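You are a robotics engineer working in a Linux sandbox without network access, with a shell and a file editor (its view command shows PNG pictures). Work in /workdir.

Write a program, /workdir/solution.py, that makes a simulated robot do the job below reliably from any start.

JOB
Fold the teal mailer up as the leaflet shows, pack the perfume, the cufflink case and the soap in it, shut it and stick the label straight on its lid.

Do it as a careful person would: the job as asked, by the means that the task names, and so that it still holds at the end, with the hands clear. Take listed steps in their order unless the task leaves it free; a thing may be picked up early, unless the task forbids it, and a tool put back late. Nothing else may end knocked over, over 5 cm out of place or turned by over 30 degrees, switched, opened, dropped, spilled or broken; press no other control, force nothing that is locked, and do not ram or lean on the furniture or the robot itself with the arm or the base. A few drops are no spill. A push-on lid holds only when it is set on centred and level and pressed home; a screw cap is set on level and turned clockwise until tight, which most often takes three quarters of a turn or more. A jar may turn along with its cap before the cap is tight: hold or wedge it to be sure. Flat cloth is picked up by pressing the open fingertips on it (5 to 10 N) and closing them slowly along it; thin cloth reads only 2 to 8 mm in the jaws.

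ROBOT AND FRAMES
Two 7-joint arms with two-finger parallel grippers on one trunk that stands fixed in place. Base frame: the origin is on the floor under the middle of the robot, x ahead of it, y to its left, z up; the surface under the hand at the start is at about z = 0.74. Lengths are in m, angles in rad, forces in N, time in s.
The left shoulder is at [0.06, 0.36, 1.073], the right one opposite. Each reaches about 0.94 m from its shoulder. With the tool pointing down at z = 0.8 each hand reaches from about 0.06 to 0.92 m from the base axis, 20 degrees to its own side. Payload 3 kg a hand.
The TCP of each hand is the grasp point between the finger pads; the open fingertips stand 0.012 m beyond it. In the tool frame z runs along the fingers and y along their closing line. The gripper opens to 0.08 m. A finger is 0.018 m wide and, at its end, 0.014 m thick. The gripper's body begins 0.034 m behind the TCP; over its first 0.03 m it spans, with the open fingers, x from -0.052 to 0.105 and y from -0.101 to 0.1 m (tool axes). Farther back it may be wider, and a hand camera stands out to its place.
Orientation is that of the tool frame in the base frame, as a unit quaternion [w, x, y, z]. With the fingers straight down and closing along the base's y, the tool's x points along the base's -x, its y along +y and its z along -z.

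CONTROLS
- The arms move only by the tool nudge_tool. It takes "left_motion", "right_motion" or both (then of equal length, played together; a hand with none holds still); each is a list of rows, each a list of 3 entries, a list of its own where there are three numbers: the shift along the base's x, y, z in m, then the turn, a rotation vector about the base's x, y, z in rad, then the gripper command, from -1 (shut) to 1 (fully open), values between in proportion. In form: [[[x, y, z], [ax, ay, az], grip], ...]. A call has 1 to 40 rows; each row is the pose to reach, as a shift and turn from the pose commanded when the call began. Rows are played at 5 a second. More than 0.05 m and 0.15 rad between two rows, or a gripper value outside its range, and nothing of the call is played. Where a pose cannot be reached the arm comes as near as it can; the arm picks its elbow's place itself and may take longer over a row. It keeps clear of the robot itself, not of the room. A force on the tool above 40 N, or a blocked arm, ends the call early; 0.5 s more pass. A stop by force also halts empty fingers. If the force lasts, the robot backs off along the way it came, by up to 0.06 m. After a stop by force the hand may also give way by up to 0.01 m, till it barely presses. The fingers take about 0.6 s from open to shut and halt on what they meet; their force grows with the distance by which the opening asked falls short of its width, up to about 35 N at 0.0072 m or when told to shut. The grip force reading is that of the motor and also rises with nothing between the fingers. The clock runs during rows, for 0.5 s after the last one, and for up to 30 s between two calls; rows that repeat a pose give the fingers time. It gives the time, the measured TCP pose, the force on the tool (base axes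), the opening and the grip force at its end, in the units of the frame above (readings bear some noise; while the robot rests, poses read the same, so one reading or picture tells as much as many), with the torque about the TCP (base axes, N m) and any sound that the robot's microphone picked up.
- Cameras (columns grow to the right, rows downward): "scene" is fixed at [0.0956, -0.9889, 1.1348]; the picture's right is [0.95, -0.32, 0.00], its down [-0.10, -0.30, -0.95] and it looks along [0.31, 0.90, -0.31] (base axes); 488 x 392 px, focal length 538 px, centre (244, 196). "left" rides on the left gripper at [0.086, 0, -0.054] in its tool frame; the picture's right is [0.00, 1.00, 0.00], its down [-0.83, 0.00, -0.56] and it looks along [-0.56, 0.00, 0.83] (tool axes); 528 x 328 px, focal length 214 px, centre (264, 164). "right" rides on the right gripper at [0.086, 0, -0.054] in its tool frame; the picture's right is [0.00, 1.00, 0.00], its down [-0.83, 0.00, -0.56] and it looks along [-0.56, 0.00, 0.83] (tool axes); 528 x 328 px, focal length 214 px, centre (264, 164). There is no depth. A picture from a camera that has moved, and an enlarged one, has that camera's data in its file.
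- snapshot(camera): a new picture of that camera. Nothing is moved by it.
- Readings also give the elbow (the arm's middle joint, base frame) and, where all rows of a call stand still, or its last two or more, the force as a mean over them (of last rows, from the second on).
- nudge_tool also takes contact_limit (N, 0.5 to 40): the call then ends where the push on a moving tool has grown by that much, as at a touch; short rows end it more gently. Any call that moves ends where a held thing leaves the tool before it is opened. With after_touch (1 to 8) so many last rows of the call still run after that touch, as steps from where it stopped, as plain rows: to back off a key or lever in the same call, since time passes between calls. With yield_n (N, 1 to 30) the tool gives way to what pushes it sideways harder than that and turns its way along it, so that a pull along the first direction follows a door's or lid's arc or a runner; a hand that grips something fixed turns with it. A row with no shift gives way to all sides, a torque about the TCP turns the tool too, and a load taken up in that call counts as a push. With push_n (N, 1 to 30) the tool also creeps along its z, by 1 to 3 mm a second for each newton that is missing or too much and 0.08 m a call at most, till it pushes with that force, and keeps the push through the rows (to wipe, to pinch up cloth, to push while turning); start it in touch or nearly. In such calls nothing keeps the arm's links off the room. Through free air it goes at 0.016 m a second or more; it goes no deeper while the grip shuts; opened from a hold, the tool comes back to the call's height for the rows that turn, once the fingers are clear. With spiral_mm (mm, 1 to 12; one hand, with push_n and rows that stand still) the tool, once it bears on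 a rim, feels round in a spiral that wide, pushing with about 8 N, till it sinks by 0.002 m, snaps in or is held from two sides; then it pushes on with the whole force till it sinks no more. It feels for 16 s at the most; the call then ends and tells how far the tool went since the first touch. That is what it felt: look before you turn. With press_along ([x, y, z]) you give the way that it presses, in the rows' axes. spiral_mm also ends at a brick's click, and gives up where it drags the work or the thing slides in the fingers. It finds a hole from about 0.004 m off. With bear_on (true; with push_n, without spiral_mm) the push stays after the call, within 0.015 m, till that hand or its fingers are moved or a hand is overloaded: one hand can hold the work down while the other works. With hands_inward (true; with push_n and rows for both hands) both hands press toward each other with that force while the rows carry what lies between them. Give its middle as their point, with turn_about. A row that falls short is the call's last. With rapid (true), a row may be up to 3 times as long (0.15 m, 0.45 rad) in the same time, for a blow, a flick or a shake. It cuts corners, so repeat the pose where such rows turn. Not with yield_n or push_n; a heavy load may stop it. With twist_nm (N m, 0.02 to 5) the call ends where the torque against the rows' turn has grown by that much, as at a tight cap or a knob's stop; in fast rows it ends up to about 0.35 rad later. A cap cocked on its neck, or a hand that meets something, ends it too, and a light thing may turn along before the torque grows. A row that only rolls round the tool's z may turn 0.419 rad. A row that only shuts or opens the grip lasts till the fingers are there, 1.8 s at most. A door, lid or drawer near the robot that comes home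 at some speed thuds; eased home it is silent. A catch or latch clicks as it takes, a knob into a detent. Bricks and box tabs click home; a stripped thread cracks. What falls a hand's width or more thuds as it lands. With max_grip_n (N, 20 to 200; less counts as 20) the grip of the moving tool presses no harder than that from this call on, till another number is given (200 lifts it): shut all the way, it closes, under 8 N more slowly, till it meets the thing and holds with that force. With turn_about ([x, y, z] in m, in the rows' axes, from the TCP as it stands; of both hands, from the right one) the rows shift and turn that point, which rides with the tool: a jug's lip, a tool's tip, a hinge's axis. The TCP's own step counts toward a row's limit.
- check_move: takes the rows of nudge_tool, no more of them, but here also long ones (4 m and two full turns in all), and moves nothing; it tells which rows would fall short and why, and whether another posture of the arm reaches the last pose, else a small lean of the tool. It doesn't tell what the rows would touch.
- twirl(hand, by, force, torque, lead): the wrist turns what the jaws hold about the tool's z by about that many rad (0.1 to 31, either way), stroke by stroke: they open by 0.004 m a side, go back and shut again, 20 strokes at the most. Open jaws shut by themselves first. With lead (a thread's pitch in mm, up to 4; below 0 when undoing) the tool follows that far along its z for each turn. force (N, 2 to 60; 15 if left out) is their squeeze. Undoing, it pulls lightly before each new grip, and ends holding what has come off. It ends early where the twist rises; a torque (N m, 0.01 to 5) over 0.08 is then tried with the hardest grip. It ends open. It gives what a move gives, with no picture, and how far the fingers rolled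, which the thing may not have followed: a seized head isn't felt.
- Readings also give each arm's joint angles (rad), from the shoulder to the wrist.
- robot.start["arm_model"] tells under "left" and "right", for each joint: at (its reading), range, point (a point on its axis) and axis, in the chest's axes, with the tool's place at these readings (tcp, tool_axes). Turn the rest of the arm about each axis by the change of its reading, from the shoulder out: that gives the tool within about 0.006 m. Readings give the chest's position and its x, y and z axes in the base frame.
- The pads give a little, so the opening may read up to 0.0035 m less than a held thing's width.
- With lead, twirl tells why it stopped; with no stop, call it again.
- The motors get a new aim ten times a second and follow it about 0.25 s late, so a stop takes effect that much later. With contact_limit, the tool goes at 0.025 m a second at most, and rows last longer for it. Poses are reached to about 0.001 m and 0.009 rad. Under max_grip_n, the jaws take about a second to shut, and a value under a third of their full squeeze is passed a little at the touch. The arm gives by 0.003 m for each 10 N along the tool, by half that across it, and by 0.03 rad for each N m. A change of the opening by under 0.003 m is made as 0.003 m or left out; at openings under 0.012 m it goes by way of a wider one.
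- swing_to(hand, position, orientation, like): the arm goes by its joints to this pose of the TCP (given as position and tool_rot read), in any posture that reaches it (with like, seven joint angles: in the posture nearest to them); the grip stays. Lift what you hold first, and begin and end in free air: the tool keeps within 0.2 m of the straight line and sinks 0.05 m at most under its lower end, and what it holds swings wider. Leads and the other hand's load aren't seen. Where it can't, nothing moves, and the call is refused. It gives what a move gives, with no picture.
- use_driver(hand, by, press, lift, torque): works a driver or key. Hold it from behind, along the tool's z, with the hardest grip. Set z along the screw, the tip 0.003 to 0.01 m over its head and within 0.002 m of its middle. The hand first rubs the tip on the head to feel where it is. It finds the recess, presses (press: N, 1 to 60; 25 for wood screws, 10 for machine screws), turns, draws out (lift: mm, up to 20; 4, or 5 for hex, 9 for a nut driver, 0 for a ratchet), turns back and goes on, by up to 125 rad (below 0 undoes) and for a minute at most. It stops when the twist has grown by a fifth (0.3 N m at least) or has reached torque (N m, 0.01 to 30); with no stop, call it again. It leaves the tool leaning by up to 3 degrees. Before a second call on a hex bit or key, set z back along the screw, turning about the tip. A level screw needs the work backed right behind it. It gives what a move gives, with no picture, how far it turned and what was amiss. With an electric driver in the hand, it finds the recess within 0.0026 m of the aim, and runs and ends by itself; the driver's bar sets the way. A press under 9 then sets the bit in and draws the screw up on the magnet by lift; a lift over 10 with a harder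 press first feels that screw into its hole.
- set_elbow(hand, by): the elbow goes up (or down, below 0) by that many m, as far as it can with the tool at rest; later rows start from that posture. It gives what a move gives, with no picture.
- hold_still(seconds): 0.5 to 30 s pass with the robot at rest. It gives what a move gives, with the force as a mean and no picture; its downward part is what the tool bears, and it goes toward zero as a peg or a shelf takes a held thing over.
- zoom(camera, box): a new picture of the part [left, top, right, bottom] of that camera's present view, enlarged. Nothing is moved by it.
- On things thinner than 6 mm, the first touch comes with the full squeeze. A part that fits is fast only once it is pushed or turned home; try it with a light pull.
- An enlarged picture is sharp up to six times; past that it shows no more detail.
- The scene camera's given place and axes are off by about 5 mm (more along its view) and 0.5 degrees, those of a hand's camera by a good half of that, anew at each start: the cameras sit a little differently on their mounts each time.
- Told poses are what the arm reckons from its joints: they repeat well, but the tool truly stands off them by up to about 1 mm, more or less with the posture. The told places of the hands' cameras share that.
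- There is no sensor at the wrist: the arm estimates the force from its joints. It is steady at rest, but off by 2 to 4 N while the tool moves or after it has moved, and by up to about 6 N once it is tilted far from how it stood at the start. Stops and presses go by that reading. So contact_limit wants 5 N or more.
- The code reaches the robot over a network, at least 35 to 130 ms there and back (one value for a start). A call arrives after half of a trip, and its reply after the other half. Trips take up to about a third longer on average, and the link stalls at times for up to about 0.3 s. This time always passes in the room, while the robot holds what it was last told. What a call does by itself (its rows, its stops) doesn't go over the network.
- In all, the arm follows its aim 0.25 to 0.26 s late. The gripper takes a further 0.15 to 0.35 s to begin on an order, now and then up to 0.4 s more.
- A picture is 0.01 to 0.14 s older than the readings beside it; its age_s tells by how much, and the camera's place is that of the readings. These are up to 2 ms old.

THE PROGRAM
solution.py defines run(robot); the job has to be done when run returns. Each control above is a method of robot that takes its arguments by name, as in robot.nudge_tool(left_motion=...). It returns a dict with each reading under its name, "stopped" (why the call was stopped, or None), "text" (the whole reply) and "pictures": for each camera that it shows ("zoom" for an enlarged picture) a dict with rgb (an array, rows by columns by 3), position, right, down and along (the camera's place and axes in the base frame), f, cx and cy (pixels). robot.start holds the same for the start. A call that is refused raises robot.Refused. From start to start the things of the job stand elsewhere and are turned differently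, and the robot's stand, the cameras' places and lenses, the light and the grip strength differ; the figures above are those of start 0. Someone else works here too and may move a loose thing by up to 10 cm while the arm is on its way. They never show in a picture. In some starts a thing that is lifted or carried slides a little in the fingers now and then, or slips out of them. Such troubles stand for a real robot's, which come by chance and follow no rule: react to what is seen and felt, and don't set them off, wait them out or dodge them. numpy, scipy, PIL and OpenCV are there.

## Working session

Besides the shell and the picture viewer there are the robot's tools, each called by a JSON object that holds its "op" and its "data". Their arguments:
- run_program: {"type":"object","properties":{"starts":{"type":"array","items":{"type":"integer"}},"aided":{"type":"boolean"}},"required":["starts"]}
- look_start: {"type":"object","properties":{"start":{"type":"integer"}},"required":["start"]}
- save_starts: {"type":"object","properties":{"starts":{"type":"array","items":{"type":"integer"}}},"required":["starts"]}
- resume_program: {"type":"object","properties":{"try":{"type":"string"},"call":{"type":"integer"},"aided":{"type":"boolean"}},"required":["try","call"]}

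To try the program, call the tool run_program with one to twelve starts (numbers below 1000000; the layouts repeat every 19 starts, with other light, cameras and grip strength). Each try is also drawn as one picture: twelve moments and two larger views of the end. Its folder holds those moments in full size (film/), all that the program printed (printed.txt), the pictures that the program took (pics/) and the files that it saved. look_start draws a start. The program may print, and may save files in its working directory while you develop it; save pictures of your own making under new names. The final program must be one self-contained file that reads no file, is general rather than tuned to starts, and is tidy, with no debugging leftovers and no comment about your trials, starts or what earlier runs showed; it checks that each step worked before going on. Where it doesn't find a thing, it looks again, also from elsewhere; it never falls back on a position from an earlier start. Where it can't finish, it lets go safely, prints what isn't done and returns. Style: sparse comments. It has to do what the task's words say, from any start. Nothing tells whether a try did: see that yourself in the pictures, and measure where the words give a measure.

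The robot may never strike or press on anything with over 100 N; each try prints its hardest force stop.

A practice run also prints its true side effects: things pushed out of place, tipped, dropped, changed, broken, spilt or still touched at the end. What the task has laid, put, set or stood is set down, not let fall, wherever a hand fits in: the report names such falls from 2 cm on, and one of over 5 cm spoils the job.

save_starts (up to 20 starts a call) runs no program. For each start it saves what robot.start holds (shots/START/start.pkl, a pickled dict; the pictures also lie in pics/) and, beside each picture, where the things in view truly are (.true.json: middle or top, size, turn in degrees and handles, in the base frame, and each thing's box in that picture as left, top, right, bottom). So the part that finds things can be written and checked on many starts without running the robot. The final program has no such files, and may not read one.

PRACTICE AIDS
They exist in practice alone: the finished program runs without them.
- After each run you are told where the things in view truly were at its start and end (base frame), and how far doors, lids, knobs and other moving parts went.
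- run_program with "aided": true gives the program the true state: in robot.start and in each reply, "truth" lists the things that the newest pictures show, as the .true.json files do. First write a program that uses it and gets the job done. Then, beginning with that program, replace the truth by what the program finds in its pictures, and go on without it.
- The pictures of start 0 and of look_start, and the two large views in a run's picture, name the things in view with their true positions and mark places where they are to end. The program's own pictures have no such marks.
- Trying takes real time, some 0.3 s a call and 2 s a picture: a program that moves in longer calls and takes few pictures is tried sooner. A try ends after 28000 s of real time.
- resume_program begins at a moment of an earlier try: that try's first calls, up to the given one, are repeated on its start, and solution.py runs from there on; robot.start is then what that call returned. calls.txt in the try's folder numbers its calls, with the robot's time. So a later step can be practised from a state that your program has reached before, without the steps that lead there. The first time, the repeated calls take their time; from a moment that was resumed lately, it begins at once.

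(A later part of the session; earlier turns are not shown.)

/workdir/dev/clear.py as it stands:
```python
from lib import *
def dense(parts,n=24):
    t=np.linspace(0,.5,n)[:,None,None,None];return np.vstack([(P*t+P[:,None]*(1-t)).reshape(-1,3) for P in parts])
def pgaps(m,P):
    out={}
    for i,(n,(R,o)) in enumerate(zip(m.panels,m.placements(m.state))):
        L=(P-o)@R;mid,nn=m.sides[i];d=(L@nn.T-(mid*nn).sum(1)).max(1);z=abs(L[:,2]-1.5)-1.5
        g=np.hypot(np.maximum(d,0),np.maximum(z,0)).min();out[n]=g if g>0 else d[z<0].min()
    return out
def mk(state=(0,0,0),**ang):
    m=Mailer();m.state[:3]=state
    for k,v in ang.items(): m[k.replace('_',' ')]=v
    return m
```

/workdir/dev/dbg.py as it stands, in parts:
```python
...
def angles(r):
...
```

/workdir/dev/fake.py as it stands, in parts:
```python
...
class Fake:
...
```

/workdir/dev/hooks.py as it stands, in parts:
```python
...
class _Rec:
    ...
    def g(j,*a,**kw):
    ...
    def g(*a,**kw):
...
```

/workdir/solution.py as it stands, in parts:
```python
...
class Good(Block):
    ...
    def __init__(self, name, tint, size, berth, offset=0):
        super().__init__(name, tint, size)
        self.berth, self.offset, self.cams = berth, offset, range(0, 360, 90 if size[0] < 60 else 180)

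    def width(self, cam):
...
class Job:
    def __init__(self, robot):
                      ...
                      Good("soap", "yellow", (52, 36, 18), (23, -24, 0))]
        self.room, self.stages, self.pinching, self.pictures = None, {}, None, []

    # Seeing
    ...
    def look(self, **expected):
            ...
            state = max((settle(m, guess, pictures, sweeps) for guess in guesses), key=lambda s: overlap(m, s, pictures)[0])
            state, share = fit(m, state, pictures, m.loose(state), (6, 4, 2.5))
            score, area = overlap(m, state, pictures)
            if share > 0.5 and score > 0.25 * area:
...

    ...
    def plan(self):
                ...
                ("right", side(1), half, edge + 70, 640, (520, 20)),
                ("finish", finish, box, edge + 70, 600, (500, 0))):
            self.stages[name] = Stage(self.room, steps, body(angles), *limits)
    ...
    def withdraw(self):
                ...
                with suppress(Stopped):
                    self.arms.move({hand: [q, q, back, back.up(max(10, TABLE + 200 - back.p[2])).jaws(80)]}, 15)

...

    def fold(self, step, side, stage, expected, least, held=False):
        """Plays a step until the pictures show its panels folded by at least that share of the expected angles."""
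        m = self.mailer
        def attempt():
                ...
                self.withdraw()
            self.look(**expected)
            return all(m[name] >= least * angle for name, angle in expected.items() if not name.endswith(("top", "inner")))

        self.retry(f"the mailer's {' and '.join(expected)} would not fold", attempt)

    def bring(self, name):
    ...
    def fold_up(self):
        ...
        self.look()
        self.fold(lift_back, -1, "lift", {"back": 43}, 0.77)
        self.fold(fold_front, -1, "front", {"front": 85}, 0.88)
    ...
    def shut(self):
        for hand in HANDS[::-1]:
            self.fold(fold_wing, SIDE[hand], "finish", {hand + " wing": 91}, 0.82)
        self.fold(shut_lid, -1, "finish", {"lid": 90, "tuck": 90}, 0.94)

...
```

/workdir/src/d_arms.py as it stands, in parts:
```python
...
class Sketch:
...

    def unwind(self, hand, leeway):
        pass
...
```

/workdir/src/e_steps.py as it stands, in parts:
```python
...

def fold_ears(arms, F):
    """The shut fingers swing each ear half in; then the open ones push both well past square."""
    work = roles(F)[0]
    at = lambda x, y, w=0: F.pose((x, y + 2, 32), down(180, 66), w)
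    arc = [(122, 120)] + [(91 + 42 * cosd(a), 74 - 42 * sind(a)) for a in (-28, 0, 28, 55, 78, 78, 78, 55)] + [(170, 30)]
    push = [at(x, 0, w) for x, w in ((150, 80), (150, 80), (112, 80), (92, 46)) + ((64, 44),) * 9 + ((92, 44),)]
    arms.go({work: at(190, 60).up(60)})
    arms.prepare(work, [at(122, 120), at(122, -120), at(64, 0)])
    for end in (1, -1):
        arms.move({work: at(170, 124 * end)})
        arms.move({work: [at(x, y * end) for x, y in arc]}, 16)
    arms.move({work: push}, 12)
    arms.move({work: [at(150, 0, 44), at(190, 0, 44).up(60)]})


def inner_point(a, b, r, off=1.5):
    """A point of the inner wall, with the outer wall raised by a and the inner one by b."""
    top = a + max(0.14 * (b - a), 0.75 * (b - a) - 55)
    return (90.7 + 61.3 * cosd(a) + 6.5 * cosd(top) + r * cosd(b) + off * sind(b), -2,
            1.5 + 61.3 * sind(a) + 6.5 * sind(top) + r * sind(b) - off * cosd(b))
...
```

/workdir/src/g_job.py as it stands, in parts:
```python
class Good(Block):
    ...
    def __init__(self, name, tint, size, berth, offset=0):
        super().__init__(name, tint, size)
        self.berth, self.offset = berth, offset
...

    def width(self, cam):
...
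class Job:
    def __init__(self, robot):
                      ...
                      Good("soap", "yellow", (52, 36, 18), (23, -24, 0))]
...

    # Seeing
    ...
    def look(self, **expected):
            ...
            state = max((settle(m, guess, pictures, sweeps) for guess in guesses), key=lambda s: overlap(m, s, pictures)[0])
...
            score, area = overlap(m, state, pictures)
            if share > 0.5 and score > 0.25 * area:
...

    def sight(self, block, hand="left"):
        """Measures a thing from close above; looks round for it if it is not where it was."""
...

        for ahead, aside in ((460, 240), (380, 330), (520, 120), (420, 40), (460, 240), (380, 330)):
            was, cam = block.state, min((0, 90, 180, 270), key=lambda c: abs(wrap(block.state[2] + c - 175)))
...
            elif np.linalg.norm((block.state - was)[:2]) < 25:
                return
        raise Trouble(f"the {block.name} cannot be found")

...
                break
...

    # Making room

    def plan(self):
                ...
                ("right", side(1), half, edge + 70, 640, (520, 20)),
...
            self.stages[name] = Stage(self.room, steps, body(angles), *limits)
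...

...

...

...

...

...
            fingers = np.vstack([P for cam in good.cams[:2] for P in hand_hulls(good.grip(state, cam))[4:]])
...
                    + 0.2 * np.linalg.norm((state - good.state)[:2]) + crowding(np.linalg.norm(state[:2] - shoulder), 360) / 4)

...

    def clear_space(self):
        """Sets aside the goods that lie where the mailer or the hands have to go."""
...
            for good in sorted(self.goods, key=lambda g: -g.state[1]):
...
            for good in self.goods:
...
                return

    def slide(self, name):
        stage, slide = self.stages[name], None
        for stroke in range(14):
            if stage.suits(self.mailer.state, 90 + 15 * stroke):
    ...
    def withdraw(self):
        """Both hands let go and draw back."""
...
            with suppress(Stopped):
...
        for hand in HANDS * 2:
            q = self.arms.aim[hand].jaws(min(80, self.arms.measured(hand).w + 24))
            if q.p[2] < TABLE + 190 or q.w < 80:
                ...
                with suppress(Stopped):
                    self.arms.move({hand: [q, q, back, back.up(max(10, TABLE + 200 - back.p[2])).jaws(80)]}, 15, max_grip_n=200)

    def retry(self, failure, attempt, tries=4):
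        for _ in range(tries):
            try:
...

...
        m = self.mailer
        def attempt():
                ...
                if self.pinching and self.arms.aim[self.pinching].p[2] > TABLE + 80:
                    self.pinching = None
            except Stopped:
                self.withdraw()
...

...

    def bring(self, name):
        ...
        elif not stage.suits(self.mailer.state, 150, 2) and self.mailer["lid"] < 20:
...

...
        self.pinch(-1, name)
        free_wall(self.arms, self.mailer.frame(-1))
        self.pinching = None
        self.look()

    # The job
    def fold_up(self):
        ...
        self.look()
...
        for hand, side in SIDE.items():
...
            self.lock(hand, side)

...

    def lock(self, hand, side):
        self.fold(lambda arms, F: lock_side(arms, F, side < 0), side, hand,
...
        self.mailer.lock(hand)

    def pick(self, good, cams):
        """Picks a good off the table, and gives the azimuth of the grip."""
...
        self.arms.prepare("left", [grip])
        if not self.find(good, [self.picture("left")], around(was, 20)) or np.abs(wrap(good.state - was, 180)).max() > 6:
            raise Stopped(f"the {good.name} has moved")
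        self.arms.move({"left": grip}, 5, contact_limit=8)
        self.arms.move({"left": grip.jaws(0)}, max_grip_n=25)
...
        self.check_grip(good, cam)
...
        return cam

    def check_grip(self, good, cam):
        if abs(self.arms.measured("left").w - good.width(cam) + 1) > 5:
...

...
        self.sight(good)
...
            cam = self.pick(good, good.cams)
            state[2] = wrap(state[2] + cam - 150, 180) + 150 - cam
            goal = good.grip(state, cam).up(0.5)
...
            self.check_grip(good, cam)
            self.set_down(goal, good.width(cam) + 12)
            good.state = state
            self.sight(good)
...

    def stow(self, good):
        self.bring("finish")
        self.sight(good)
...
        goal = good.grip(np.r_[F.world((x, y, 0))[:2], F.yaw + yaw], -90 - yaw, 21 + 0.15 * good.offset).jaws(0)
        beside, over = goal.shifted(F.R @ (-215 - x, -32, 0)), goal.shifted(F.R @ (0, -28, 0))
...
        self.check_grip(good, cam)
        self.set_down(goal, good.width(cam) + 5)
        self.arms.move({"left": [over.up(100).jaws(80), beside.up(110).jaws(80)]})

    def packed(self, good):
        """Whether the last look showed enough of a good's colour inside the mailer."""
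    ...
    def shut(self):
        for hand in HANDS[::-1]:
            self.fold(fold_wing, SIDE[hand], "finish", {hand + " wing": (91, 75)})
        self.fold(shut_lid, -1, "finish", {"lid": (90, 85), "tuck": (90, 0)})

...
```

```bash
cd /workdir; python3 - <<'E'
s=open('src/g_job.py').read()
def sub(a,b):
    global s
    assert s.count(a)==1,a
    s=s.replace(a,b)
def between(a,b,new):
    global s
    i=s.index(a);j=s.index(b,i);s=s[:i]+new+s[j:]
sub('''        self.berth, self.offset, self.cams = berth, offset, range(0, 360, 90 if size[0] < 60 else 180)
''','''        self.berth, self.offset = berth, offset
        self.cams, self.packing_cams = range(0, 360, 90 if size[0] < 60 else 180), (-90 - berth[2], 90 - berth[2])
''')
sub('''        self.room, self.stages, self.pinching, self.pictures = None, {}, None, []
''','''        self.room, self.stages, self.swath, self.pictures = None, {}, None, []
        self.pinching, self.carrying = None, False
''')
sub('''            state, share = fit(m, state, pictures, m.loose(state), (6, 4, 2.5))
''','''            state = recheck(m, fit(m, state, pictures, m.loose(state), (6, 4))[0], pictures, expected)
            state, share = fit(m, state, pictures, m.loose(state), (4, 2.5))
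''')
between('    def sight(','    # Making room','''    def sight(self, block, hand="left"):
        """Measures a thing from close above; looks round for it if it is not where it was."""
        def seen_from(q, allowed):
            q = self.arms.uncramped(hand, q)
            while hand_gap(q, self.mailer.blocks()) < 15:
                q = q.shifted((0, -20 * SIDE[hand], 0))
            self.skirt(hand, q.up(max(0, min(self.arms.aim[hand].p[2], TABLE + 210) - q.p[2])))
            return self.find(block, self.views({hand: q}), allowed & self.reachable(hand))

        for ahead, aside in ((460, 240), (380, 330), (520, 120), (420, 40), (460, 240), (380, 330)):
            was, cam = block.state, min((0, 90, 180, 270), key=lambda c: abs(wrap(block.state[2] + c - 175)))
            if not seen_from(place(was).pose((10 * cosd(cam), 10 * sind(cam), 115 + block.foot), down(cam), 80), around(was, 130)):
                seen_from(self.lookout(hand, ahead, aside), True)
            elif np.linalg.norm((block.state - was)[:2]) < 25:
                return
        raise Trouble(f"the {block.name} cannot be found")

    def skirt(self, hand, goal, **options):
        """Takes a hand to a pose, swinging out to its own side as far as it takes to clear the mailer."""
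        ends, out = (self.arms.aim[hand], goal), np.array((0, -SIDE[hand], 0))
        for lane in min(q.p @ out for q in ends) + np.arange(0, 250, 25):
            way = [q.shifted(out * max(0, lane - q.p @ out)) for q in ends]
            if all(hand_gap(q, self.mailer.blocks()) > 12 for q in route(hand, *way)):
                break
        self.arms.go({hand: way + [goal]}, **options)

''')
sub('''                ("finish", finish, box, edge + 70, 600, (500, 0))):''','''                ("finish", finish, box, edge + 70, 600, (500, 0)),
                ("aside", side(-1)[:1], box, edge + 70, 600, (500, -130))):''')
between('    def best_grip(','    def slide(','''    def others(self, good):
        return [g for g in self.goods if g is not good and not g.foot] + self.mailer.blocks()

    def best_grip(self, good, cams):
        """The azimuth at which a good is best gripped, and the room that the hand then has."""
        rooms = [self.room.gap(filled(hand_hulls(good.grip(good.state, cam))), self.others(good)).min() for cam in cams]
        return max(zip(cams, rooms), key=lambda c: min(c[1], 12) - 4 * (wrap(good.state[2] + c[0] - 165) / 100) ** 4)

    def leeway(self, good, state):
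        return box_gap(place(state).local(self.swath), 0, np.multiply(good.size, (0.5, 0.5, 1))).min()

    def in_way(self, good):
        return self.leeway(good, good.state) < 22 or self.best_grip(good, good.packing_cams)[1] < 8

    def parking_place(self, good):
        shoulder = self.arms.chain["left"].point[0, :2]

        def cost(state):
            rim = good.rim(state)[0]
            fingers = np.vstack([P for cam in good.cams[:2] for P in hand_hulls(good.grip(state, cam))[4:]])
            return (crowding(self.leeway(good, state), 45) + 3 * crowding(self.room.inside(rim).min(), 30)
                    + 3 * crowding(self.room.gap(np.vstack([rim, fingers]), self.others(good)).min(), 30)
                    + 0.2 * np.linalg.norm((state - good.state)[:2]) + crowding(np.linalg.norm(state[:2] - shoulder), 360) / 4)

        return min((np.array((x, y, good.berth[2] - 90)) for x in np.arange(self.room.front + 45, 730, 20)
                    for y in np.arange(self.room.left - 42, 140, -20)), key=cost)

    def clear_space(self):
        """Sets aside the goods that lie where the mailer or the hands have to go."""
        self.swath = self.needed()
        for _ in range(3):
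            for good in sorted(self.goods, key=lambda g: -g.state[1]):
                if self.in_way(good):
                    self.retry(f"the {good.name} is in the way", lambda: self.park(good))
            before, pictures = [g.state for g in self.goods], self.views({"left": self.lookout("left")})
            for good in self.goods:
                self.find(good, pictures, self.reachable("left") & around(good.state, 130))
            if all(np.linalg.norm((g.state - was)[:2]) < 15 for g, was in zip(self.goods, before)):
                return

''')
sub('''        self.pinching = None
        for hand in HANDS * 2:
''','''        if self.carrying and self.arms.measured("left").w > 12:
            with suppress(Stopped):
                self.arms.move({"left": self.arms.aim["left"].up(TABLE + 20 - self.arms.aim["left"].p[2])}, 5, contact_limit=8)
        self.pinching, self.carrying = None, False
        for hand in HANDS * 2:
''')
sub('''back.up(max(10, TABLE + 200 - back.p[2])).jaws(80)]}, 15)''','''back.up(max(10, TABLE + 200 - back.p[2])).jaws(80)]}, 15, max_grip_n=200)''')
sub('''    def fold(self, step, side, stage, expected, least, held=False):
        """Plays a step until the pictures show its panels folded by at least that share of the expected angles."""''',
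'''    def fold(self, step, side, stage, angles, held=False):
        """Plays a step until the pictures show its panels folded; angles gives the usual and the least for each."""''')
sub('''            self.look(**expected)
            return all(m[name] >= least * angle for name, angle in expected.items() if not name.endswith(("top", "inner")))

        self.retry(f"the mailer's {' and '.join(expected)} would not fold", attempt)
''','''            self.look(**{name: usual for name, (usual, _) in angles.items()})
            return all(m[name] >= least for name, (_, least) in angles.items() if least)

        self.retry(f"the mailer's {next(iter(angles))} would not fold", attempt)
''')
sub('''            self.pinch(-1, name)
            free_wall(self.arms, self.mailer.frame(-1))
            self.pinching = None
            self.look()
''','''            self.tow(name)

    def tow(self, name):
        self.pinch(-1, name)
        free_wall(self.arms, self.mailer.frame(-1))
        self.pinching = None
        self.look()
''')
between('        self.fold(lift_back,','    def check_grip','''        self.fold(self.lift, -1, "lift", {"back": (43, 33), "left wing": (22, 0)})
        self.fold(fold_front, -1, "front", {"front": (85, 75)})
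        self.fold(fold_back, -1, "back", {"back": (78, 62)})
        for hand, side in SIDE.items():
            self.fold(fold_ears, side, hand, {hand + " back ear": (73, 55), hand + " front ear": (73, 55)}, held=True)
            self.fold(curl_side, side, hand, {hand + " outer": (44, 27), hand + " inner": (28, 0)}, held=True)
            self.lock(hand, side)

    def lift(self, arms, F):
        lift_back(arms, F, self.mailer["left wing"] > 16 or self.mailer["back"] > 10)

    def lock(self, hand, side):
        self.fold(lambda arms, F: lock_side(arms, F, side < 0), side, hand,
                  {hand + " outer": (90, 81), hand + " top": (79, 0), hand + " inner": (101, 0), "back": (89, 80)}, held=True)
        self.mailer.lock(hand)

    def pick(self, good, cams):
        """Picks a good off the table, and gives the azimuth of the grip."""
        cam = self.best_grip(good, cams)[0]
        grip, was = good.grip(good.state, cam), good.state
        self.arms.visit({"right": ready(self.stand(), "right").shifted((0, -80, 0))})
        self.skirt("left", grip.up(42))
        self.arms.prepare("left", [grip])
        if not self.find(good, [self.picture("left")], around(was, 20)) or np.abs(wrap(good.state - was, 180)).max() > 6:
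            raise Stopped(f"the {good.name} has moved")
        self.arms.move({"left": grip}, 5, contact_limit=8)
        self.arms.move({"left": grip.jaws(0)}, max_grip_n=25)
        self.carrying = True
        self.check_grip(good, cam)
        self.arms.move({"left": grip.jaws(0).up(28)}, 15, carrying=True)
        return cam

''')
sub('''max_grip_n=200)

    def park''','''max_grip_n=200)
        self.carrying = False

    def park''')
between('    def park(','    def packed(','''    def park(self, good):
        self.sight(good)
        state = self.parking_place(good)
        if self.in_way(good) and np.linalg.norm((good.state - state)[:2]) > 15:
            cam = self.pick(good, good.cams)
            state[2] = wrap(state[2] + cam - 150, 180) + 150 - cam
            goal = good.grip(state, cam).up(0.5)
            self.skirt("left", goal.jaws(0).up(28), step=25, carrying=True)
            self.check_grip(good, cam)
            self.set_down(goal, good.width(cam) + 12)
            good.state = state
            self.sight(good)
        return not self.in_way(good) or np.linalg.norm((good.state - state)[:2]) <= 15

    def stow(self, good):
        self.bring("finish")
        self.sight(good)
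        if self.best_grip(good, good.packing_cams)[1] < 4:
            self.skirt("left", ready(self.stand(), "left"))
            self.tow("aside")
            self.park(good)
        cam = self.pick(good, good.packing_cams)
        m, F, (x, y, yaw) = self.mailer, self.mailer.frame(), good.berth
        goal = good.grip(np.r_[F.world((x, y, 0))[:2], F.yaw + yaw], -90 - yaw, 21 + 0.15 * good.offset).jaws(0)
        beside, over = goal.shifted(F.R @ (-215 - x, -32, 0)), goal.shifted(F.R @ (0, -28, 0))
        self.skirt("left", beside.up(16), step=25, carrying=True)
        state, share = fit(m, m.state, [self.picture("right")])
        if share < 0.45 or np.abs(state - m.state).max() > 6:
            raise Stopped("the mailer has moved")
        self.arms.go({"left": [beside.up(62), over.up(62), goal.up(62)]}, step=25, carrying=True)
        self.check_grip(good, cam)
        self.set_down(goal, good.width(cam) + 5)
        self.arms.move({"left": [over.up(100).jaws(80), beside.up(110).jaws(80)]})

''')
sub('''{hand + " wing": 91}, 0.82)''','''{hand + " wing": (91, 75)})''')
sub('''{"lid": 90, "tuck": 90}, 0.94)''','''{"lid": (90, 85), "tuck": (90, 0)})''')
open('src/g_job.py','w').write(s)
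E
./ed <<'E'
@@ c_see
    for k in (mailer.index[name] for name in names):
=>
    for k in (mailer.index[name] for name in names if not name.endswith(("top", "inner", "tuck"))):
@@ b_shapes
    def __init__(self, name, tint, size, foot=0.0):
        self.name, self.tint, self.size, self.foot = name, tint, size, foot
        self.points, self.outward = border(rectangle(*size[:2]), 4)
        self.state = None

    def frame(self):
        return place(self.state)
=>
    def __init__(self, name, tint, size, foot=0.0, state=None):
        self.name, self.tint, self.size, self.foot, self.state = name, tint, size, foot, state
        self.points, self.outward = border(rectangle(*size[:2]), 4)

    def frame(self):
        return place(self.state)

    def gap(self, P, state=None):
        return box_gap(place(self.state if state is None else state).local(P), 0, np.multiply(self.size, (0.5, 0.5, 1)))
@@ b_shapes
    def within(self, i, P):
=>
    def blocks(self):
        """Once the box stands: blocks that cover it and its open lid."""
        lid = Block("lid", self.tint, (266, 36, 235), state=np.r_[self.frame().world((0, 58, 0))[:2], self.state[2]])
        return [Block("box", self.tint, (190, 124, 66), state=self.state)] + [lid] * (self["lid"] < 60) if self["front"] > 60 else []

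    def within(self, i, P):
@@ b_shapes
class Block:
=>
def box_gap(P, middle, half):
    d = np.abs(P - middle) - half
    return np.linalg.norm(np.maximum(d, 0), axis=-1) + np.minimum(d.max(-1), 0)


class Block:
@@ f_plan
def box_gap(P, middle, half):
    d = np.abs(P - middle) - half
    return np.linalg.norm(np.maximum(d, 0), axis=-1) + np.minimum(d.max(-1), 0)


def crowding
=>
def crowding
@@ f_plan
def underside(P):
=>
def hand_gap(q, blocks):
    return min((b.gap(filled(hand_hulls(q))).min() for b in blocks), default=np.inf)


def underside(P):
@@ f_plan
[box_gap(b.frame().local(P), 0, np.multiply(b.size, (0.5, 0.5, 1))) for b in blocks], 0)
=>
[b.gap(P) for b in blocks], 0)
@@ g_job
    def leeway(self, good, state):
        return box_gap(place(state).local(self.swath), 0, np.multiply(good.size, (0.5, 0.5, 1))).min()

    def in_way(self, good):
        return self.leeway(good, good.state) < 22
=>
    def in_way(self, good):
        return good.gap(self.swath).min() < 22
@@ g_job
crowding(self.leeway(good, state), 45)
=>
crowding(good.gap(self.swath, state).min(), 45)
@@ b_shapes
[lid] * (self["lid"] < 60)
=>
[lid] * int(self["lid"] < 60)
@@ dev/fake.py
class J(Job):
=>
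import lib;lib.fit=lambda m,s,*a:(s,1)
class J(Job):
@@ dev/fake.py
    def park(s,g,st): s.trail.append(f'{g.name[:4]}>{st[0]:.0f},{st[1]:.0f}');r=super().park(g,st);s.cur=0;return r
=>
    def park(s,g): r=super().park(g);st=g.state;s.trail.append(f'{g.name[:4]}>{st[0]:.0f},{st[1]:.0f}');s.cur=0;return r
E
./fk 2 18 16 4
```

```text
== 2 t=848 calls=299 swings=14 lift:420,-20(1) front:420,-20(14) back:420,-20(14) left:510,-5(1) right:510,-5(2) finish:510,-5(1) aside:500,-110(1)
   perf>461,368 soap>581,368 cuff>721,308 495,-195,30 463,-154,-8 435,-91,-45 422,-45,-75 420,-20,-90 510,-5,-90
   curl_sider knob/lobe 21; pinch_wall+3 l left wing -1; visit+4 l left wing 6; set_down+2 l right top -0; set_down+2 l right inner -0; set_down+3 l right top -0; set_down+3 l right inner -0
== 18 t=867 calls=311 swings=16 lift:350,-55(33) front:460,-10(1) back:400,-35(28) left:425,-10(48) right:480,0(10) finish:470,-10(5) aside:495,-110(1)
   soap>601,348 perf>421,368 cuff>701,328 350,-55,-90 460,-10,-90 400,-35,-90 425,-10,-90 480,0,-90 495,-110,-90 cuff>701,328
   skirt+7 l room 1; set_down+2 l room -3; set_down+3 l room -3; visit+4 l j3 -15; shove+10 r right back ear -1; shove+10 r right wing -1; shove+11 r right back ear -1; shove+11 r right wing -1; curl_sider knob/lobe 21; pinch_wall+3 l left wing -1; visit+4 l left wing 6; pick+9 l room -3; pick+10 l room -3; pick+13 l room -3; set_down+2 l right top -0; set_down+2 l right inner -0; set_down+3 l right top -0; set_down+3 l right inner -0
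== 16 t=881 calls=311 swings=18 lift:385,-15(7) front:460,-5(1) back:440,0(5) left:440,0(33) right:505,55(4) finish:505,55(8) aside:500,-110(1)
   perf>421,370 cuff>541,390 soap>401,470 448,-51,-195 416,-5,-158 392,10,-120 385,-15,-90 460,-5,-90 440,0,-90 505,55,-90
   visit+4 l j3 1; curl_sider knob/lobe 21; pinch_wall+3 l left wing -1; visit+4 l left wing 6; set_down+2 l right top -0; set_down+2 l right inner -0; set_down+3 l right top -0; set_down+3 l right inner -0
== 4 t=885 calls=316 swings=15 lift:430,5(1) front:450,25(5) back:455,50(7) left:520,40(4) right:465,220(123) finish:510,60(102) aside:500,-70(9)
   soap>561,410 perf>421,470 437,28,-60 418,17,-90 450,25,-90 455,50,-90 520,40,-90 465,220,-90 500,-70,-90 soap>561,410 510,60,-90
   feel_edge  elb/lobe 26; lift_back  elb/lobe 25; visit+4 l j3 7; shove+10 r room 7; curl_sider knob/lobe 25; pinch_wall+3 l left wing -1; visit+4 l left wing 6; set_down+2 l right top -0; set_down+2 l right inner -0; set_down+3 l right top -0; set_down+3 l right inner -0
```

```bash
cd /workdir; ./ed <<'E'
@@ g_job
        shoulder = self.arms.chain["left"].point[0, :2]

        def cost(state):
            rim = good.rim(state)[0]
            fingers = np.vstack([P for cam in good.cams[:2] for P in hand_hulls(good.grip(state, cam))[4:]])
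            return (crowding(good.gap(self.swath, state).min(), 45) + 3 * crowding(self.room.inside(rim).min(), 30)
                    + 3 * crowding(self.room.gap(np.vstack([rim, fingers]), self.others(good)).min(), 30)
=>
        shoulder, others, yaw = self.arms.chain["left"].point[0, :2], self.others(good), good.berth[2] - 90
        hands = [P for cam in (90, 180) if (cam - yaw) % 360 in good.cams for P in hand_hulls(good.grip((0, 0, yaw), cam - yaw))]
        cloud = np.vstack([underside(filled(hands)), good.rim((0, 0, yaw))[0]])

        def cost(state):
            return (crowding(good.gap(self.swath, state).min(), 45) + 3 * crowding(self.room.inside(good.rim(state)[0]).min(), 30)
                    + 3 * crowding(self.room.gap(cloud + (*state[:2], 0), others).min(), 28)
@@ g_job
np.array((x, y, good.berth[2] - 90)) for x in
=>
np.array((x, y, yaw)) for x in
@@ g_job
    def bring(self, name):
=>
    def bring(self, name, leeway=150):
@@ g_job
self.mailer.state, 150, 2)
=>
self.mailer.state, leeway, 2)
@@ g_job
        self.bring("finish")
        self.sight(good)
=>
        self.bring("finish", 40 if good is self.goods[0] else 150)
        self.sight(good)
E
./fk 18 4 0 7 8 12 13 1| sed 's/set_down+[23] l right [a-z]* -0;\?//g;s/pinch_wall+3 l left wing -1;//;s/visit+4 l left wing 6;//'
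```

```text
== 18 t=863 calls=308 swings=17 lift:350,-55(33) front:460,-10(1) back:400,-35(28) left:425,-10(48) right:480,0(10) finish:470,-10(5) aside:495,-110(1)
   soap>601,348 perf>421,368 cuff>701,368 350,-55,-90 460,-10,-90 400,-35,-90 425,-10,-90 480,0,-90 470,-10,-90
   shove+10 r right back ear -1; shove+10 r right wing -1; shove+11 r right back ear -1; shove+11 r right wing -1; curl_sider knob/lobe 21;      
== 4 t=848 calls=301 swings=15 lift:430,5(1) front:450,25(5) back:455,50(7) left:520,40(4) right:465,220(123) finish:510,60(102) aside:500,-70(9)
   soap>561,410 perf>421,470 437,28,-60 418,17,-90 450,25,-90 455,50,-90 520,40,-90 465,220,-90 510,60,-90
   feel_edge  elb/lobe 26; lift_back  elb/lobe 25; visit+4 l j3 7; shove+10 r room 7; curl_sider knob/lobe 25;      
== 0 t=878 calls=306 swings=20 lift:325,-70(60) front:460,-10(1) back:375,-35(50) left:400,-45(81) right:440,20(33) finish:440,20(19) aside:495,-110(1)
   cuff>521,338 perf>421,338 soap>421,438 386,-209,-30 329,-125,-68 325,-70,-90 460,-10,-90 375,-35,-90 400,-45,-90 440,20,-90
   skirt+7 l own 13; visit+4 r own 17; shove+10 r right back ear -1; shove+10 r right wing -1; shove+10 r lid -1; shove+11 r lid -1; shove+11 r right back ear -1; shove+11 r right wing -1; fold_front  l6/lobe 26; curl_sider knob/lobe 21;      
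== 7 t=863 calls=308 swings=16 lift:405,65(12) front:460,65(11) back:460,145(54) left:490,65(15) right:350,240(284) finish:530,85(23) aside:565,-45(40)
   cuff>629,490 perf>489,450 soap>389,490 395,78,-105 405,65,-90 460,145,-90 490,65,-90 350,240,-90 530,85,-90
   skirt+7 l own 20; pick+9 l own 21; fold_front+19 l own 14; curl_sider knob/lobe 21;  free_wall+3 l j4 1; visit+4 l j4 3; visit+4 l left wing 0;    
== 8 t=805 calls=289 swings=13 lift:320,-5(51) front:460,0(1) back:400,5(25) left:440,0(33) right:490,100(21) finish:490,100(53) aside:500,-110(1)
   perf>461,370 cuff>581,390 308,-10,-98 320,-5,-90 460,0,-90 400,5,-90 440,0,-90 490,100,-90
   visit+4 l j3 -11; shove+10 r right wing 3; shove+11 r right wing 3; curl_sider knob/lobe 21;      
== 12 t=836 calls=308 swings=10 lift:440,5(2) front:545,0(29) back:480,0(1) left:510,0(1) right:525,195(77) finish:500,20(1) aside:500,-110(1)
   soap>455,446 cuff>715,326 perf>635,386 440,5,-90 545,0,-90 480,0,-90 510,0,-90 525,195,-90 500,20,-90
   feel_edge  lobe/l6 19; lift_back  lobe/l6 16; shove+10 l left wing 6; shove+11 l left wing 6; curl_sider knob/lobe 21;      
== 13 t=845 calls=308 swings=13 lift:375,20(11) front:430,25(10) back:425,65(21) left:450,60(34) right:455,240(156) finish:500,85(111) aside:495,-55(15)
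   perf>401,478 cuff>541,438 soap>621,498 375,20,-90 418,25,-90 425,65,-90 450,60,-90 455,240,-90 500,85,-90
   skirt+7 l j4 3; pick+9 l j4 8; visit+4 l j3 -2; shove+10 r room 5; shove+11 r room 6; curl_sider knob/lobe 21;      
== 1 t=789 calls=279 swings=12 lift:400,-20(3) front:460,-5(1) back:460,-5(1) left:460,-5(18) right:510,40(2) finish:505,65(11) aside:500,-110(1)
   cuff>509,382 perf>429,442 soap>629,362 400,-20,-90 460,-5,-90 510,40,-90
   curl_sider knob/lobe 21;      
```

```bash
cd /workdir; python3 - <<'E'
s=open('src/e_steps.py').read()
a=s.index('def fold_ears');b=s.index('def inner_point')
s=s[:a]+'''def fold_ears(arms, F):
    """A corner of the shut fingers swings each ear half in; then the open ones push both well past square."""
    work = roles(F)[0]
    for end in (1, -1):
        swing = [F.pose((88 + 43 * cosd(a), 2 + end * (60 - 43 * sind(a)), 34), down(0, 43), 0, (-8, 13.6 * end, 0))
                 for a in (-48, -24, 0, 20, 40, 60, 80)]
        arms.go({work: swing[0].shifted(F.R @ (28, 0, 65))})
        arms.prepare(work, swing)
        arms.move({work: [swing[0].shifted(F.R @ (13, 0, 30)), swing[0]]})
        arms.move({work: swing[1:] + swing[-1:] * 3}, 12)
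        arms.move({work: [swing[4], swing[4].shifted(F.R @ (32, 0, 45))]}, 20)
    at = lambda x, w, z=25: F.pose((x, 2, z), down(180, 60), w)
    arms.go({work: at(160, 80, 75)})
    arms.prepare(work, [at(64, 44)])
    arms.move({work: [at(140, 80), at(112, 80), at(92, 46)] + [at(64, 44)] * 9 + [at(92, 44)]}, 12)
    arms.move({work: [at(135, 44), at(170, 44, 85)]})


'''+s[b:]
open('src/e_steps.py','w').write(s)
E
./ed <<'E'
@@ g_job
            self.skirt(hand, q.up(max(0, min(self.arms.aim[hand].p[2], TABLE + 210) - q.p[2])))
=>
            with suppress(Cramped):
                self.skirt(hand, self.arms.aloft(hand, q))
@@ d_arms
            self.go({h: [q.up(max(0, min(self.aim[h].p[2], TABLE + 210) - q.p[2])), q] for h, q in poses.items()})
=>
            self.go({h: [self.aloft(h, q), q] for h, q in poses.items()})
@@ d_arms
    def joints(self, hand):
=>
    def aloft(self, hand, q):
        return q.up(max(0, min(self.aim[hand].p[2], TABLE + 210) - q.p[2]))

    def joints(self, hand):
E
cat > /tmp/p.py <<'E'
from clear import *
F=place((0,0,0));S=Sketch({h:ready(F,h) for h in HANDS});F=place((0,0,-90));S=Sketch({h:ready(F,h) for h in HANDS});fold_ears(S,F)
for i,q in enumerate(S.poses):
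    o='';l=F.local(q.p);be=-20 if l[1]>75 else 45;fe=-10 if i<55 else 45
    for bw,w in((72,22),(90,22),(90,-8)):
        g=pgaps(mk((0,0,-90),front=90,back=bw,right_wing=w,right_back_ear=be,right_front_ear=fe),dense(hand_hulls(q)[:4],10));o+='|'+','.join(f'{ab(k)}{v:.0f}' for k,v in g.items() if v<5)
    if len(o)>3: print(i,l.round(),o)
E
./py /tmp/p.py;./fk 4 7 13 12| sed 's/set_down+[23] l right [a-z]* -0;\?//g;s/pinch_wall+3 l left wing -1;//;s/visit+4 l left wing 6;//'
```

```text
14 [139.  54.  38.] |||RLW4
15 [135.  48.  38.] ||RLW4|RLW1
16 [130.  43.  38.] ||RLW-2|RLW4
17 [124.  38.  38.] ||RLW-7|
18 [117.  36.  38.] ||RLW-13|
19 [110.  33.  38.] ||RLW-19|
20 [110.  33.  38.] ||RLW-19|
21 [110.  33.  38.] ||RLW-19|
22 [110.  33.  38.] ||RLW-19|
23 [123.  41.  38.] ||RLW-8|
24 [135.  48.  38.] ||RLW4|RLW1
87 [103.   2.  31.] |RBE4||
88 [93.  2. 31.] |RFE1,RBE-2|RFE1,RBE-1|RFE1,RBE-1
89 [84.  2. 31.] |RFE-7,RBE-10|RFE-7,RBE-4|RFE-7,RBE-4
90 [75.  2. 31.] |RFE-15,RBE-19,RLW5|RFE-15,RBE-18|RFE-15,RBE-18,RLW4
91 [75.  2. 31.] |RFE-15,RBE-19,RLW5|RFE-15,RBE-18|RFE-15,RBE-18,RLW4
92 [75.  2. 31.] |RFE-15,RBE-19,RLW5|RFE-15,RBE-18|RFE-15,RBE-18,RLW4
93 [75.  2. 31.] |RFE-15,RBE-19,RLW5|RFE-15,RBE-18|RFE-15,RBE-18,RLW4
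94 [75.  2. 31.] |RFE-15,RBE-19,RLW5|RFE-15,RBE-18|RFE-15,RBE-18,RLW4
95 [75.  2. 31.] |RFE-15,RBE-19,RLW5|RFE-15,RBE-18|RFE-15,RBE-18,RLW4
96 [75.  2. 31.] |RFE-15,RBE-19,RLW5|RFE-15,RBE-18|RFE-15,RBE-18,RLW4
97 [75.  2. 31.] |RFE-15,RBE-19,RLW5|RFE-15,RBE-18|RFE-15,RBE-18,RLW4
98 [75.  2. 31.] |RFE-15,RBE-19,RLW5|RFE-15,RBE-18|RFE-15,RBE-18,RLW4
99 [84.  2. 31.] |RFE-7,RBE-10|RFE-7,RBE-4|RFE-7,RBE-4
100 [93.  2. 31.] |RFE1,RBE-2|RFE1,RBE-1|RFE1,RBE-1
101 [103.   2.  31.] |RBE4||
== 4 t=828 calls=297 swings=16 lift:430,5(1) front:450,25(5) back:455,50(7) left:510,45(6) right:450,105(44) finish:500,65(103) aside:500,-70(9)
   soap>561,410 perf>421,410 437,28,-60 418,17,-90 450,25,-90 455,50,-90 510,45,-90 450,105,-90
   visit+4 l j3 6; shove+10 r room 7; curl_sider knob/lobe 23;      
== 7 t=854 calls=316 swings=13 lift:405,65(12) front:460,65(11) back:460,145(54) left:515,50(6) right:575,90(28) finish:530,80(22) aside:565,-45(40)
   cuff>629,490 perf>489,430 soap>409,490 395,78,-105 405,65,-90 460,145,-90 515,50,-90 575,90,-90 530,80,-90
   skirt+7 l own 22; fold_front+19 l own 14; curl_sider knob/lobe 25;      
== 13 t=812 calls=292 swings=15 lift:375,20(11) front:430,25(10) back:425,65(21) left:480,60(17) right:445,130(59) finish:500,85(111) aside:495,-55(15)
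   cuff>501,438 soap>601,478 375,20,-90 418,25,-90 425,65,-90 480,60,-90 445,130,-90
   visit+4 l j3 -82; shove+10 r room 5; shove+11 r room 6; curl_sider knob/lobe 20;   skirt+7 l j4 3; skirt+7 l own -5; skirt+7 l j1 -45; stow+15 l j1 -71; stow+15 l j3 -105; set_down+2 l j3 -95; set_down+3 l j3 -113; stow+18 l j3 -126;    
== 12 t=802 calls=292 swings=12 lift:440,5(2) front:545,0(29) back:480,0(1) left:510,0(1) right:515,45(2) finish:515,45(19) aside:500,-110(1)
   cuff>715,286 perf>635,346 440,5,-90 545,0,-90 480,0,-90 510,0,-90 515,45,-90
   shove+10 l left wing 6; shove+11 l left wing 6; curl_sider knob/lobe 21;      
```

```bash
cd /workdir; ./ed <<'E'
@@ g_job
    def pick(self, good, cams):
=>
    def pick(self, good, cams, bound_for):
@@ g_job
        self.arms.prepare("left", [grip])
=>
        self.arms.prepare("left", [grip, Pose((*bound_for[:2], TABLE + 50), grip.R)])
@@ g_job
self.pick(good, good.cams)
=>
self.pick(good, good.cams, state)
@@ g_job
self.pick(good, good.packing_cams)
=>
self.pick(good, good.packing_cams, self.mailer.state)
E
cat > fkq <<'E'
#!/bin/bash
/workdir/fk "$@" | sed 's/set_down+[23] l right [a-z]* -0;\?//g;s/pinch_wall+3 l left wing -1;//;s/visit+4 l left wing 6;//;s/curl_sider knob.lobe 2[0-9];//;s/shove+1[01] . [a-z ]*\(ear\|wing\|lid\) -\?[0-9];//g' | tr -s ' ' | cut -c1-400
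E
chmod +x fkq; ./fkq 13 0 5 11 14 8
```

```text
== 13 t=808 calls=292 swings=14 lift:375,20(11) front:430,25(10) back:425,65(21) left:480,60(17) right:445,130(59) finish:500,85(111) aside:495,-55(15)
 cuff>501,438 soap>601,478 375,20,-90 418,25,-90 425,65,-90 480,60,-90 445,130,-90
 visit+4 l j3 -74; shove+10 r room 5; shove+11 r room 6; skirt+7 l j4 3; skirt+7 l own -5; pick+9 l j4 4; pick+9 l j1 2; pick+10 l j1 2; pick+13 l j1 5; pick+13 l j4 7; skirt+7 l j1 -38; stow+15 l j1 -62; stow+15 l j3 -94; set_down+2 l j3 -87; set_down+3 l j3 -104; stow+18 l j3 -115; 
== 0 t=910 calls=326 swings=20 lift:325,-70(60) front:460,-10(1) back:375,-35(50) left:430,-25(45) right:475,-20(15) finish:450,-30(16) aside:495,-110(1)
 cuff>521,318 perf>421,338 soap>421,438 386,-209,-30 329,-125,-68 325,-70,-90 460,-10,-90 375,-35,-90 430,-25,-90 475,-20,-90 450,-30,-90
 skirt+7 l own 14; visit+4 r own 17; fold_front l6/lobe 26; 
== 5 t=858 calls=314 swings=14 lift:390,-35(8) front:460,-5(1) back:440,-20(6) left:495,-15(4) right:495,-15(19) finish:495,-15(1) aside:500,-110(1)
 soap>569,338 perf>449,358 cuff>649,398 427,-83,-15 400,-65,-52 390,-35,-90 460,-5,-90 440,-20,-90 495,-15,-90
 
== 11 t=823 calls=304 swings=13 lift:395,0(3) front:460,0(1) back:450,0(2) left:510,0(1) right:510,0(2) finish:510,0(8) aside:500,-110(1)
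 perf>521,370 cuff>421,410 soap>601,430 395,0,-90 460,0,-90 510,0,-90
 visit+4 l j3 5; 
== 14 t=834 calls=309 swings=13 lift:420,-20(1) front:420,-20(14) back:420,-20(14) left:510,-5(1) right:510,-5(2) finish:480,60(11) aside:500,-110(1)
 soap>429,330 perf>609,330 cuff>509,370 435,-21,-135 420,-13,-98 420,-20,-90 510,-5,-90 480,60,-90
 lift_back elb/fore 10; feel_edge elb/fore 13; 
== 8 t=877 calls=321 swings=18 lift:320,-5(51) front:460,0(1) back:400,5(25) left:460,0(18) right:460,0(19) finish:485,115(35) aside:500,-110(1)
 soap>421,410 perf>521,390 cuff>621,450 308,-10,-98 320,-5,-90 460,0,-90 400,5,-90 460,0,-90 485,115,-90
 
```

```bash
cd /workdir; ./ed <<'E'
@@ d_arms
        return np.vstack([forearm, pose.p - 230 * pose.R[:, 2]]), points[0] + np.outer((-80, 0, 80), J[3:, 1])
=>
        elbow, shoulder = points[3] + np.outer((-55, 55), J[3:, 3]), points[0] + np.outer((-80, 0, 80), J[3:, 1])
        return np.vstack([forearm, elbow, pose.p - 230 * pose.R[:, 2]]), shoulder
@@ d_arms
stand for the wrist and forearm, and for the shoulder."""
=>
stand for the wrist, forearm and elbow, and for the shoulder."""
@@ g_job
        return good.gap(self.swath).min() < 22 or self.best_grip(good, good.packing_cams)[1] < 8
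=>
        cramped = np.linalg.norm((good.state - self.arms.chain["left"].point[0])[:2]) < 330
        return cramped or good.gap(self.swath).min() < 22 or self.best_grip(good, good.packing_cams)[1] < 8
E
./fkq 13 14 12 4; ./build
```

```text
== 13 t=823 calls=304 swings=13 lift:375,20(11) front:430,25(10) back:425,65(21) left:480,60(17) right:445,130(59) finish:500,85(111) aside:495,-55(15)
 perf>421,438 cuff>561,418 soap>621,498 375,20,-90 418,25,-90 425,65,-90 480,60,-90 445,130,-90
 skirt+7 l j4 3; pick+9 l j4 8; shove+10 r room 5; shove+11 r room 6; 
== 14 t=834 calls=309 swings=13 lift:420,-20(1) front:420,-20(14) back:420,-20(14) left:510,-5(1) right:510,-5(2) finish:480,60(11) aside:500,-110(1)
 soap>429,330 perf>609,330 cuff>509,370 435,-21,-135 420,-13,-98 420,-20,-90 510,-5,-90 480,60,-90
 lift_back elb/fore 10; feel_edge elb/fore 13; 
== 12 t=810 calls=292 swings=14 lift:440,5(2) front:545,0(29) back:480,0(1) left:510,0(1) right:515,45(2) finish:515,45(19) aside:500,-110(1)
 cuff>715,286 perf>635,346 440,5,-90 545,0,-90 480,0,-90 510,0,-90 515,45,-90
 
== 4 t=828 calls=297 swings=16 lift:430,5(1) front:450,25(5) back:455,50(7) left:510,45(6) right:450,105(44) finish:500,65(103) aside:500,-70(9)
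 soap>561,410 perf>421,410 437,28,-60 418,17,-90 450,25,-90 455,50,-90 510,45,-90 450,105,-90
 visit+4 l j3 6; shove+10 r room 7; 
```

```bash
cd /workdir; cat > /tmp/p.py <<'E'
import sys;sys.argv=sys.argv[:2]
from fake import *
np.set_printoptions(precision=2)
old=Arms.prepare
def prep(s,hand,path,alone=True):
    if sys._getframe(1).f_code.co_name=='lift_back':
        c=s.chain[hand];now=s.joints(hand);o=s.chain['right'].balls(s.joints('right'))[0];print('right',s.joints('right'))
        for q in [now]+list(c.postures(now)):
            Q=c.trace(q,path);print(q[:3],'room %.2f'%np.delete(c.margin(Q),3,1).min(),c.margin(Q).min(0).argmin()+1,'j5 %.1f'%abs(Q[:,4]).max(),'gap %.0f'%min(np.linalg.norm(c.balls(x)[0][:,None]-o,axis=-1).min()-110 for x in Q[::-4]))
        old(s,hand,path,alone);print(s.joints(hand));sys.exit()
    old(s,hand,path,alone)
Arms.prepare=prep
R=Fake();j=J(R);R.job=j;j.l=L[int(sys.argv[1])];R.lastw='';j.fold_up()
E
./py /tmp/p.py 14
```

```text
right [-1.11 -0.67  1.97  2.53  1.15  0.67 -0.1 ]
[-1.9  -0.78  2.26] room 0.13 3 j5 1.9 gap 32
[-2.06 -0.67  2.44] room -0.03 3 j5 1.8 gap 40
[-2.23 -0.6   2.62] room -0.21 3 j5 1.7 gap 49
[-2.42 -0.55  2.81] room -0.44 3 j5 1.6 gap 59
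[-2.61 -0.52  3.  ] room -0.71 3 j5 1.5 gap 68
[-2.81 -0.52  3.2 ] room -1.02 3 j5 1.3 gap 73
[-1.78 -0.93  2.1 ] room 0.28 3 j5 1.9 gap 7
[-1.68 -1.1   1.96] room 0.40 3 j5 2.0 gap -17
[-1.61 -1.29  1.82] room 0.35 2 j5 2.1 gap -35
[-1.57 -1.5   1.7 ] room 0.15 2 j5 2.2 gap -41
[-1.56 -1.72  1.58] room -0.06 2 j5 2.3 gap -36
[-1.9  -0.78  2.26  1.99  0.86  0.8  -0.15]
```

```bash
cd /workdir; ./ed <<'E'
@@ d_arms
max(chain.postures(now), key=worth)
=>
max(chain.easy(self.aim[hand]), *chain.postures(now), key=worth)
@@ e_steps
    arms.prepare(work, [at(140, 0)] + wedge + swing)
=>
    arms.unwind(hold)
    arms.prepare(work, [at(140, 0)] + wedge + swing)
@@ e_steps
    arms.prepare(work, swing)
    arms.move({hold: landing(weight, 8), work: swing[0]})
=>
    arms.unwind(hold)
    arms.prepare(work, swing)
    arms.move({hold: landing(weight, 8), work: swing[0]})
E
./fkq 14 0 2 8; ./build
```

```text
Traceback (most recent call last):
 File "/workdir/dev/fake.py", line 68, in <module>
 for f in(j.fold_up,j.pack,j.shut,j.stick): f()
 ~^^
 File "/workdir/src/g_job.py", line 308, in fold_up
 self.plan()
 ~~~~~~~~~^^
 File "/workdir/src/g_job.py", line 164, in plan
 self.stages[name] = Stage(self.room, steps, body(angles), *limits)
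 ~~~~~^^^^^^^^^^^^^^^^^^^^^^^^^^^^^^^^^^^^^^^^^
 File "/workdir/src/f_plan.py", line 59, in __init__
 self.cloud = underside(np.vstack([swept(steps), body]))
 ~~~~~^^^^^^^
 File "/workdir/src/f_plan.py", line 27, in swept
 step(sketch, place((0, 0, -90), side))
 ~~~~^^^^^^^^^^^^^^^^^^^^^^^^^^^^^^^^^^
 File "/workdir/src/e_steps.py", line 83, in lift_back
 arms.unwind(hold)
 ~~~~~~~~~~~^^^^^^
TypeError: Sketch.unwind() missing 1 required positional argument: 'leeway'
Traceback (most recent call last):
 File "/workdir/dev/fake.py", line 68, in <module>
 for f in(j.fold_up,j.pack,j.shut,j.stick): f()
 ~^^
 File "/workdir/src/g_job.py", line 308, in fold_up
 self.plan()
 ~~~~~~~~~^^
 File "/workdir/src/g_job.py", line 164, in plan
 self.stages[name] = Stage(self.room, steps, body(angles), *limits)
 ~~~~~^^^^^^^^^^^^^^^^^^^^^^^^^^^^^^^^^^^^^^^^^
 File "/workdir/src/f_plan.py", line 59, in __init__
 self.cloud = underside(np.vstack([swept(steps), body]))
 ~~~~~^^^^^^^
 File "/workdir/src/f_plan.py", line 27, in swept
 step(sketch, place((0, 0, -90), side))
 ~~~~^^^^^^^^^^^^^^^^^^^^^^^^^^^^^^^^^^
 File "/workdir/src/e_steps.py", line 83, in lift_back
 arms.unwind(hold)
 ~~~~~~~~~~~^^^^^^
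TypeError: Sketch.unwind() missing 1 required positional argument: 'leeway'
Traceback (most recent call last):
 File "/workdir/dev/fake.py", line 68, in <module>
 for f in(j.fold_up,j.pack,j.shut,j.stick): f()
 ~^^
 File "/workdir/src/g_job.py", line 308, in fold_up
 self.plan()
 ~~~~~~~~~^^
 File "/workdir/src/g_job.py", line 164, in plan
 self.stages[name] = Stage(self.room, steps, body(angles), *limits)
 ~~~~~^^^^^^^^^^^^^^^^^^^^^^^^^^^^^^^^^^^^^^^^^
 File "/workdir/src/f_plan.py", line 59, in __init__
 self.cloud = underside(np.vstack([swept(steps), body]))
 ~~~~~^^^^^^^
 File "/workdir/src/f_plan.py", line 27, in swept
 step(sketch, place((0, 0, -90), side))
 ~~~~^^^^^^^^^^^^^^^^^^^^^^^^^^^^^^^^^^
 File "/workdir/src/e_steps.py", line 83, in lift_back
 arms.unwind(hold)
 ~~~~~~~~~~~^^^^^^
TypeError: Sketch.unwind() missing 1 required positional argument: 'leeway'
Traceback (most recent call last):
 File "/workdir/dev/fake.py", line 68, in <module>
 for f in(j.fold_up,j.pack,j.shut,j.stick): f()
 ~^^
 File "/workdir/src/g_job.py", line 308, in fold_up
 self.plan()
 ~~~~~~~~~^^
 File "/workdir/src/g_job.py", line 164, in plan
 self.stages[name] = Stage(self.room, steps, body(angles), *limits)
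 ~~~~~^^^^^^^^^^^^^^^^^^^^^^^^^^^^^^^^^^^^^^^^^
 File "/workdir/src/f_plan.py", line 59, in __init__
 self.cloud = underside(np.vstack([swept(steps), body]))
 ~~~~~^^^^^^^
 File "/workdir/src/f_plan.py", line 27, in swept
 step(sketch, place((0, 0, -90), side))
 ~~~~^^^^^^^^^^^^^^^^^^^^^^^^^^^^^^^^^^
 File "/workdir/src/e_steps.py", line 83, in lift_back
 arms.unwind(hold)
 ~~~~~~~~~~~^^^^^^
TypeError: Sketch.unwind() missing 1 required positional argument: 'leeway'
```

```bash
cd /workdir; sed -i 's/    def unwind(self, hand, leeway):/    def unwind(self, hand, leeway=0.7):/' src/d_arms.py; ./fkq 14 0 | tail -8; ./build 13 074_start9 8
```

```text
== 14 t=846 calls=309 swings=16 lift:420,-20(1) front:420,-20(14) back:420,-20(14) left:510,-5(1) right:510,-5(2) finish:480,60(11) aside:500,-110(1)
 soap>429,330 perf>609,330 cuff>509,370 435,-21,-135 420,-13,-98 420,-20,-90 510,-5,-90 480,60,-90
 
== 0 t=910 calls=326 swings=20 lift:325,-70(60) front:460,-10(1) back:375,-35(50) left:430,-25(45) right:475,-20(15) finish:450,-30(16) aside:495,-110(1)
 cuff>521,318 perf>421,338 soap>421,438 386,-209,-30 329,-125,-68 325,-70,-90 460,-10,-90 375,-35,-90 430,-25,-90 475,-20,-90 450,-30,-90
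 skirt+7 l own 14; fold_front l6/lobe 18; 
runs/074_start9 call 98
```

```bash
cd /workdir; ./build 11 074_start9 8
```

```text
runs/074_start9 call 98
```

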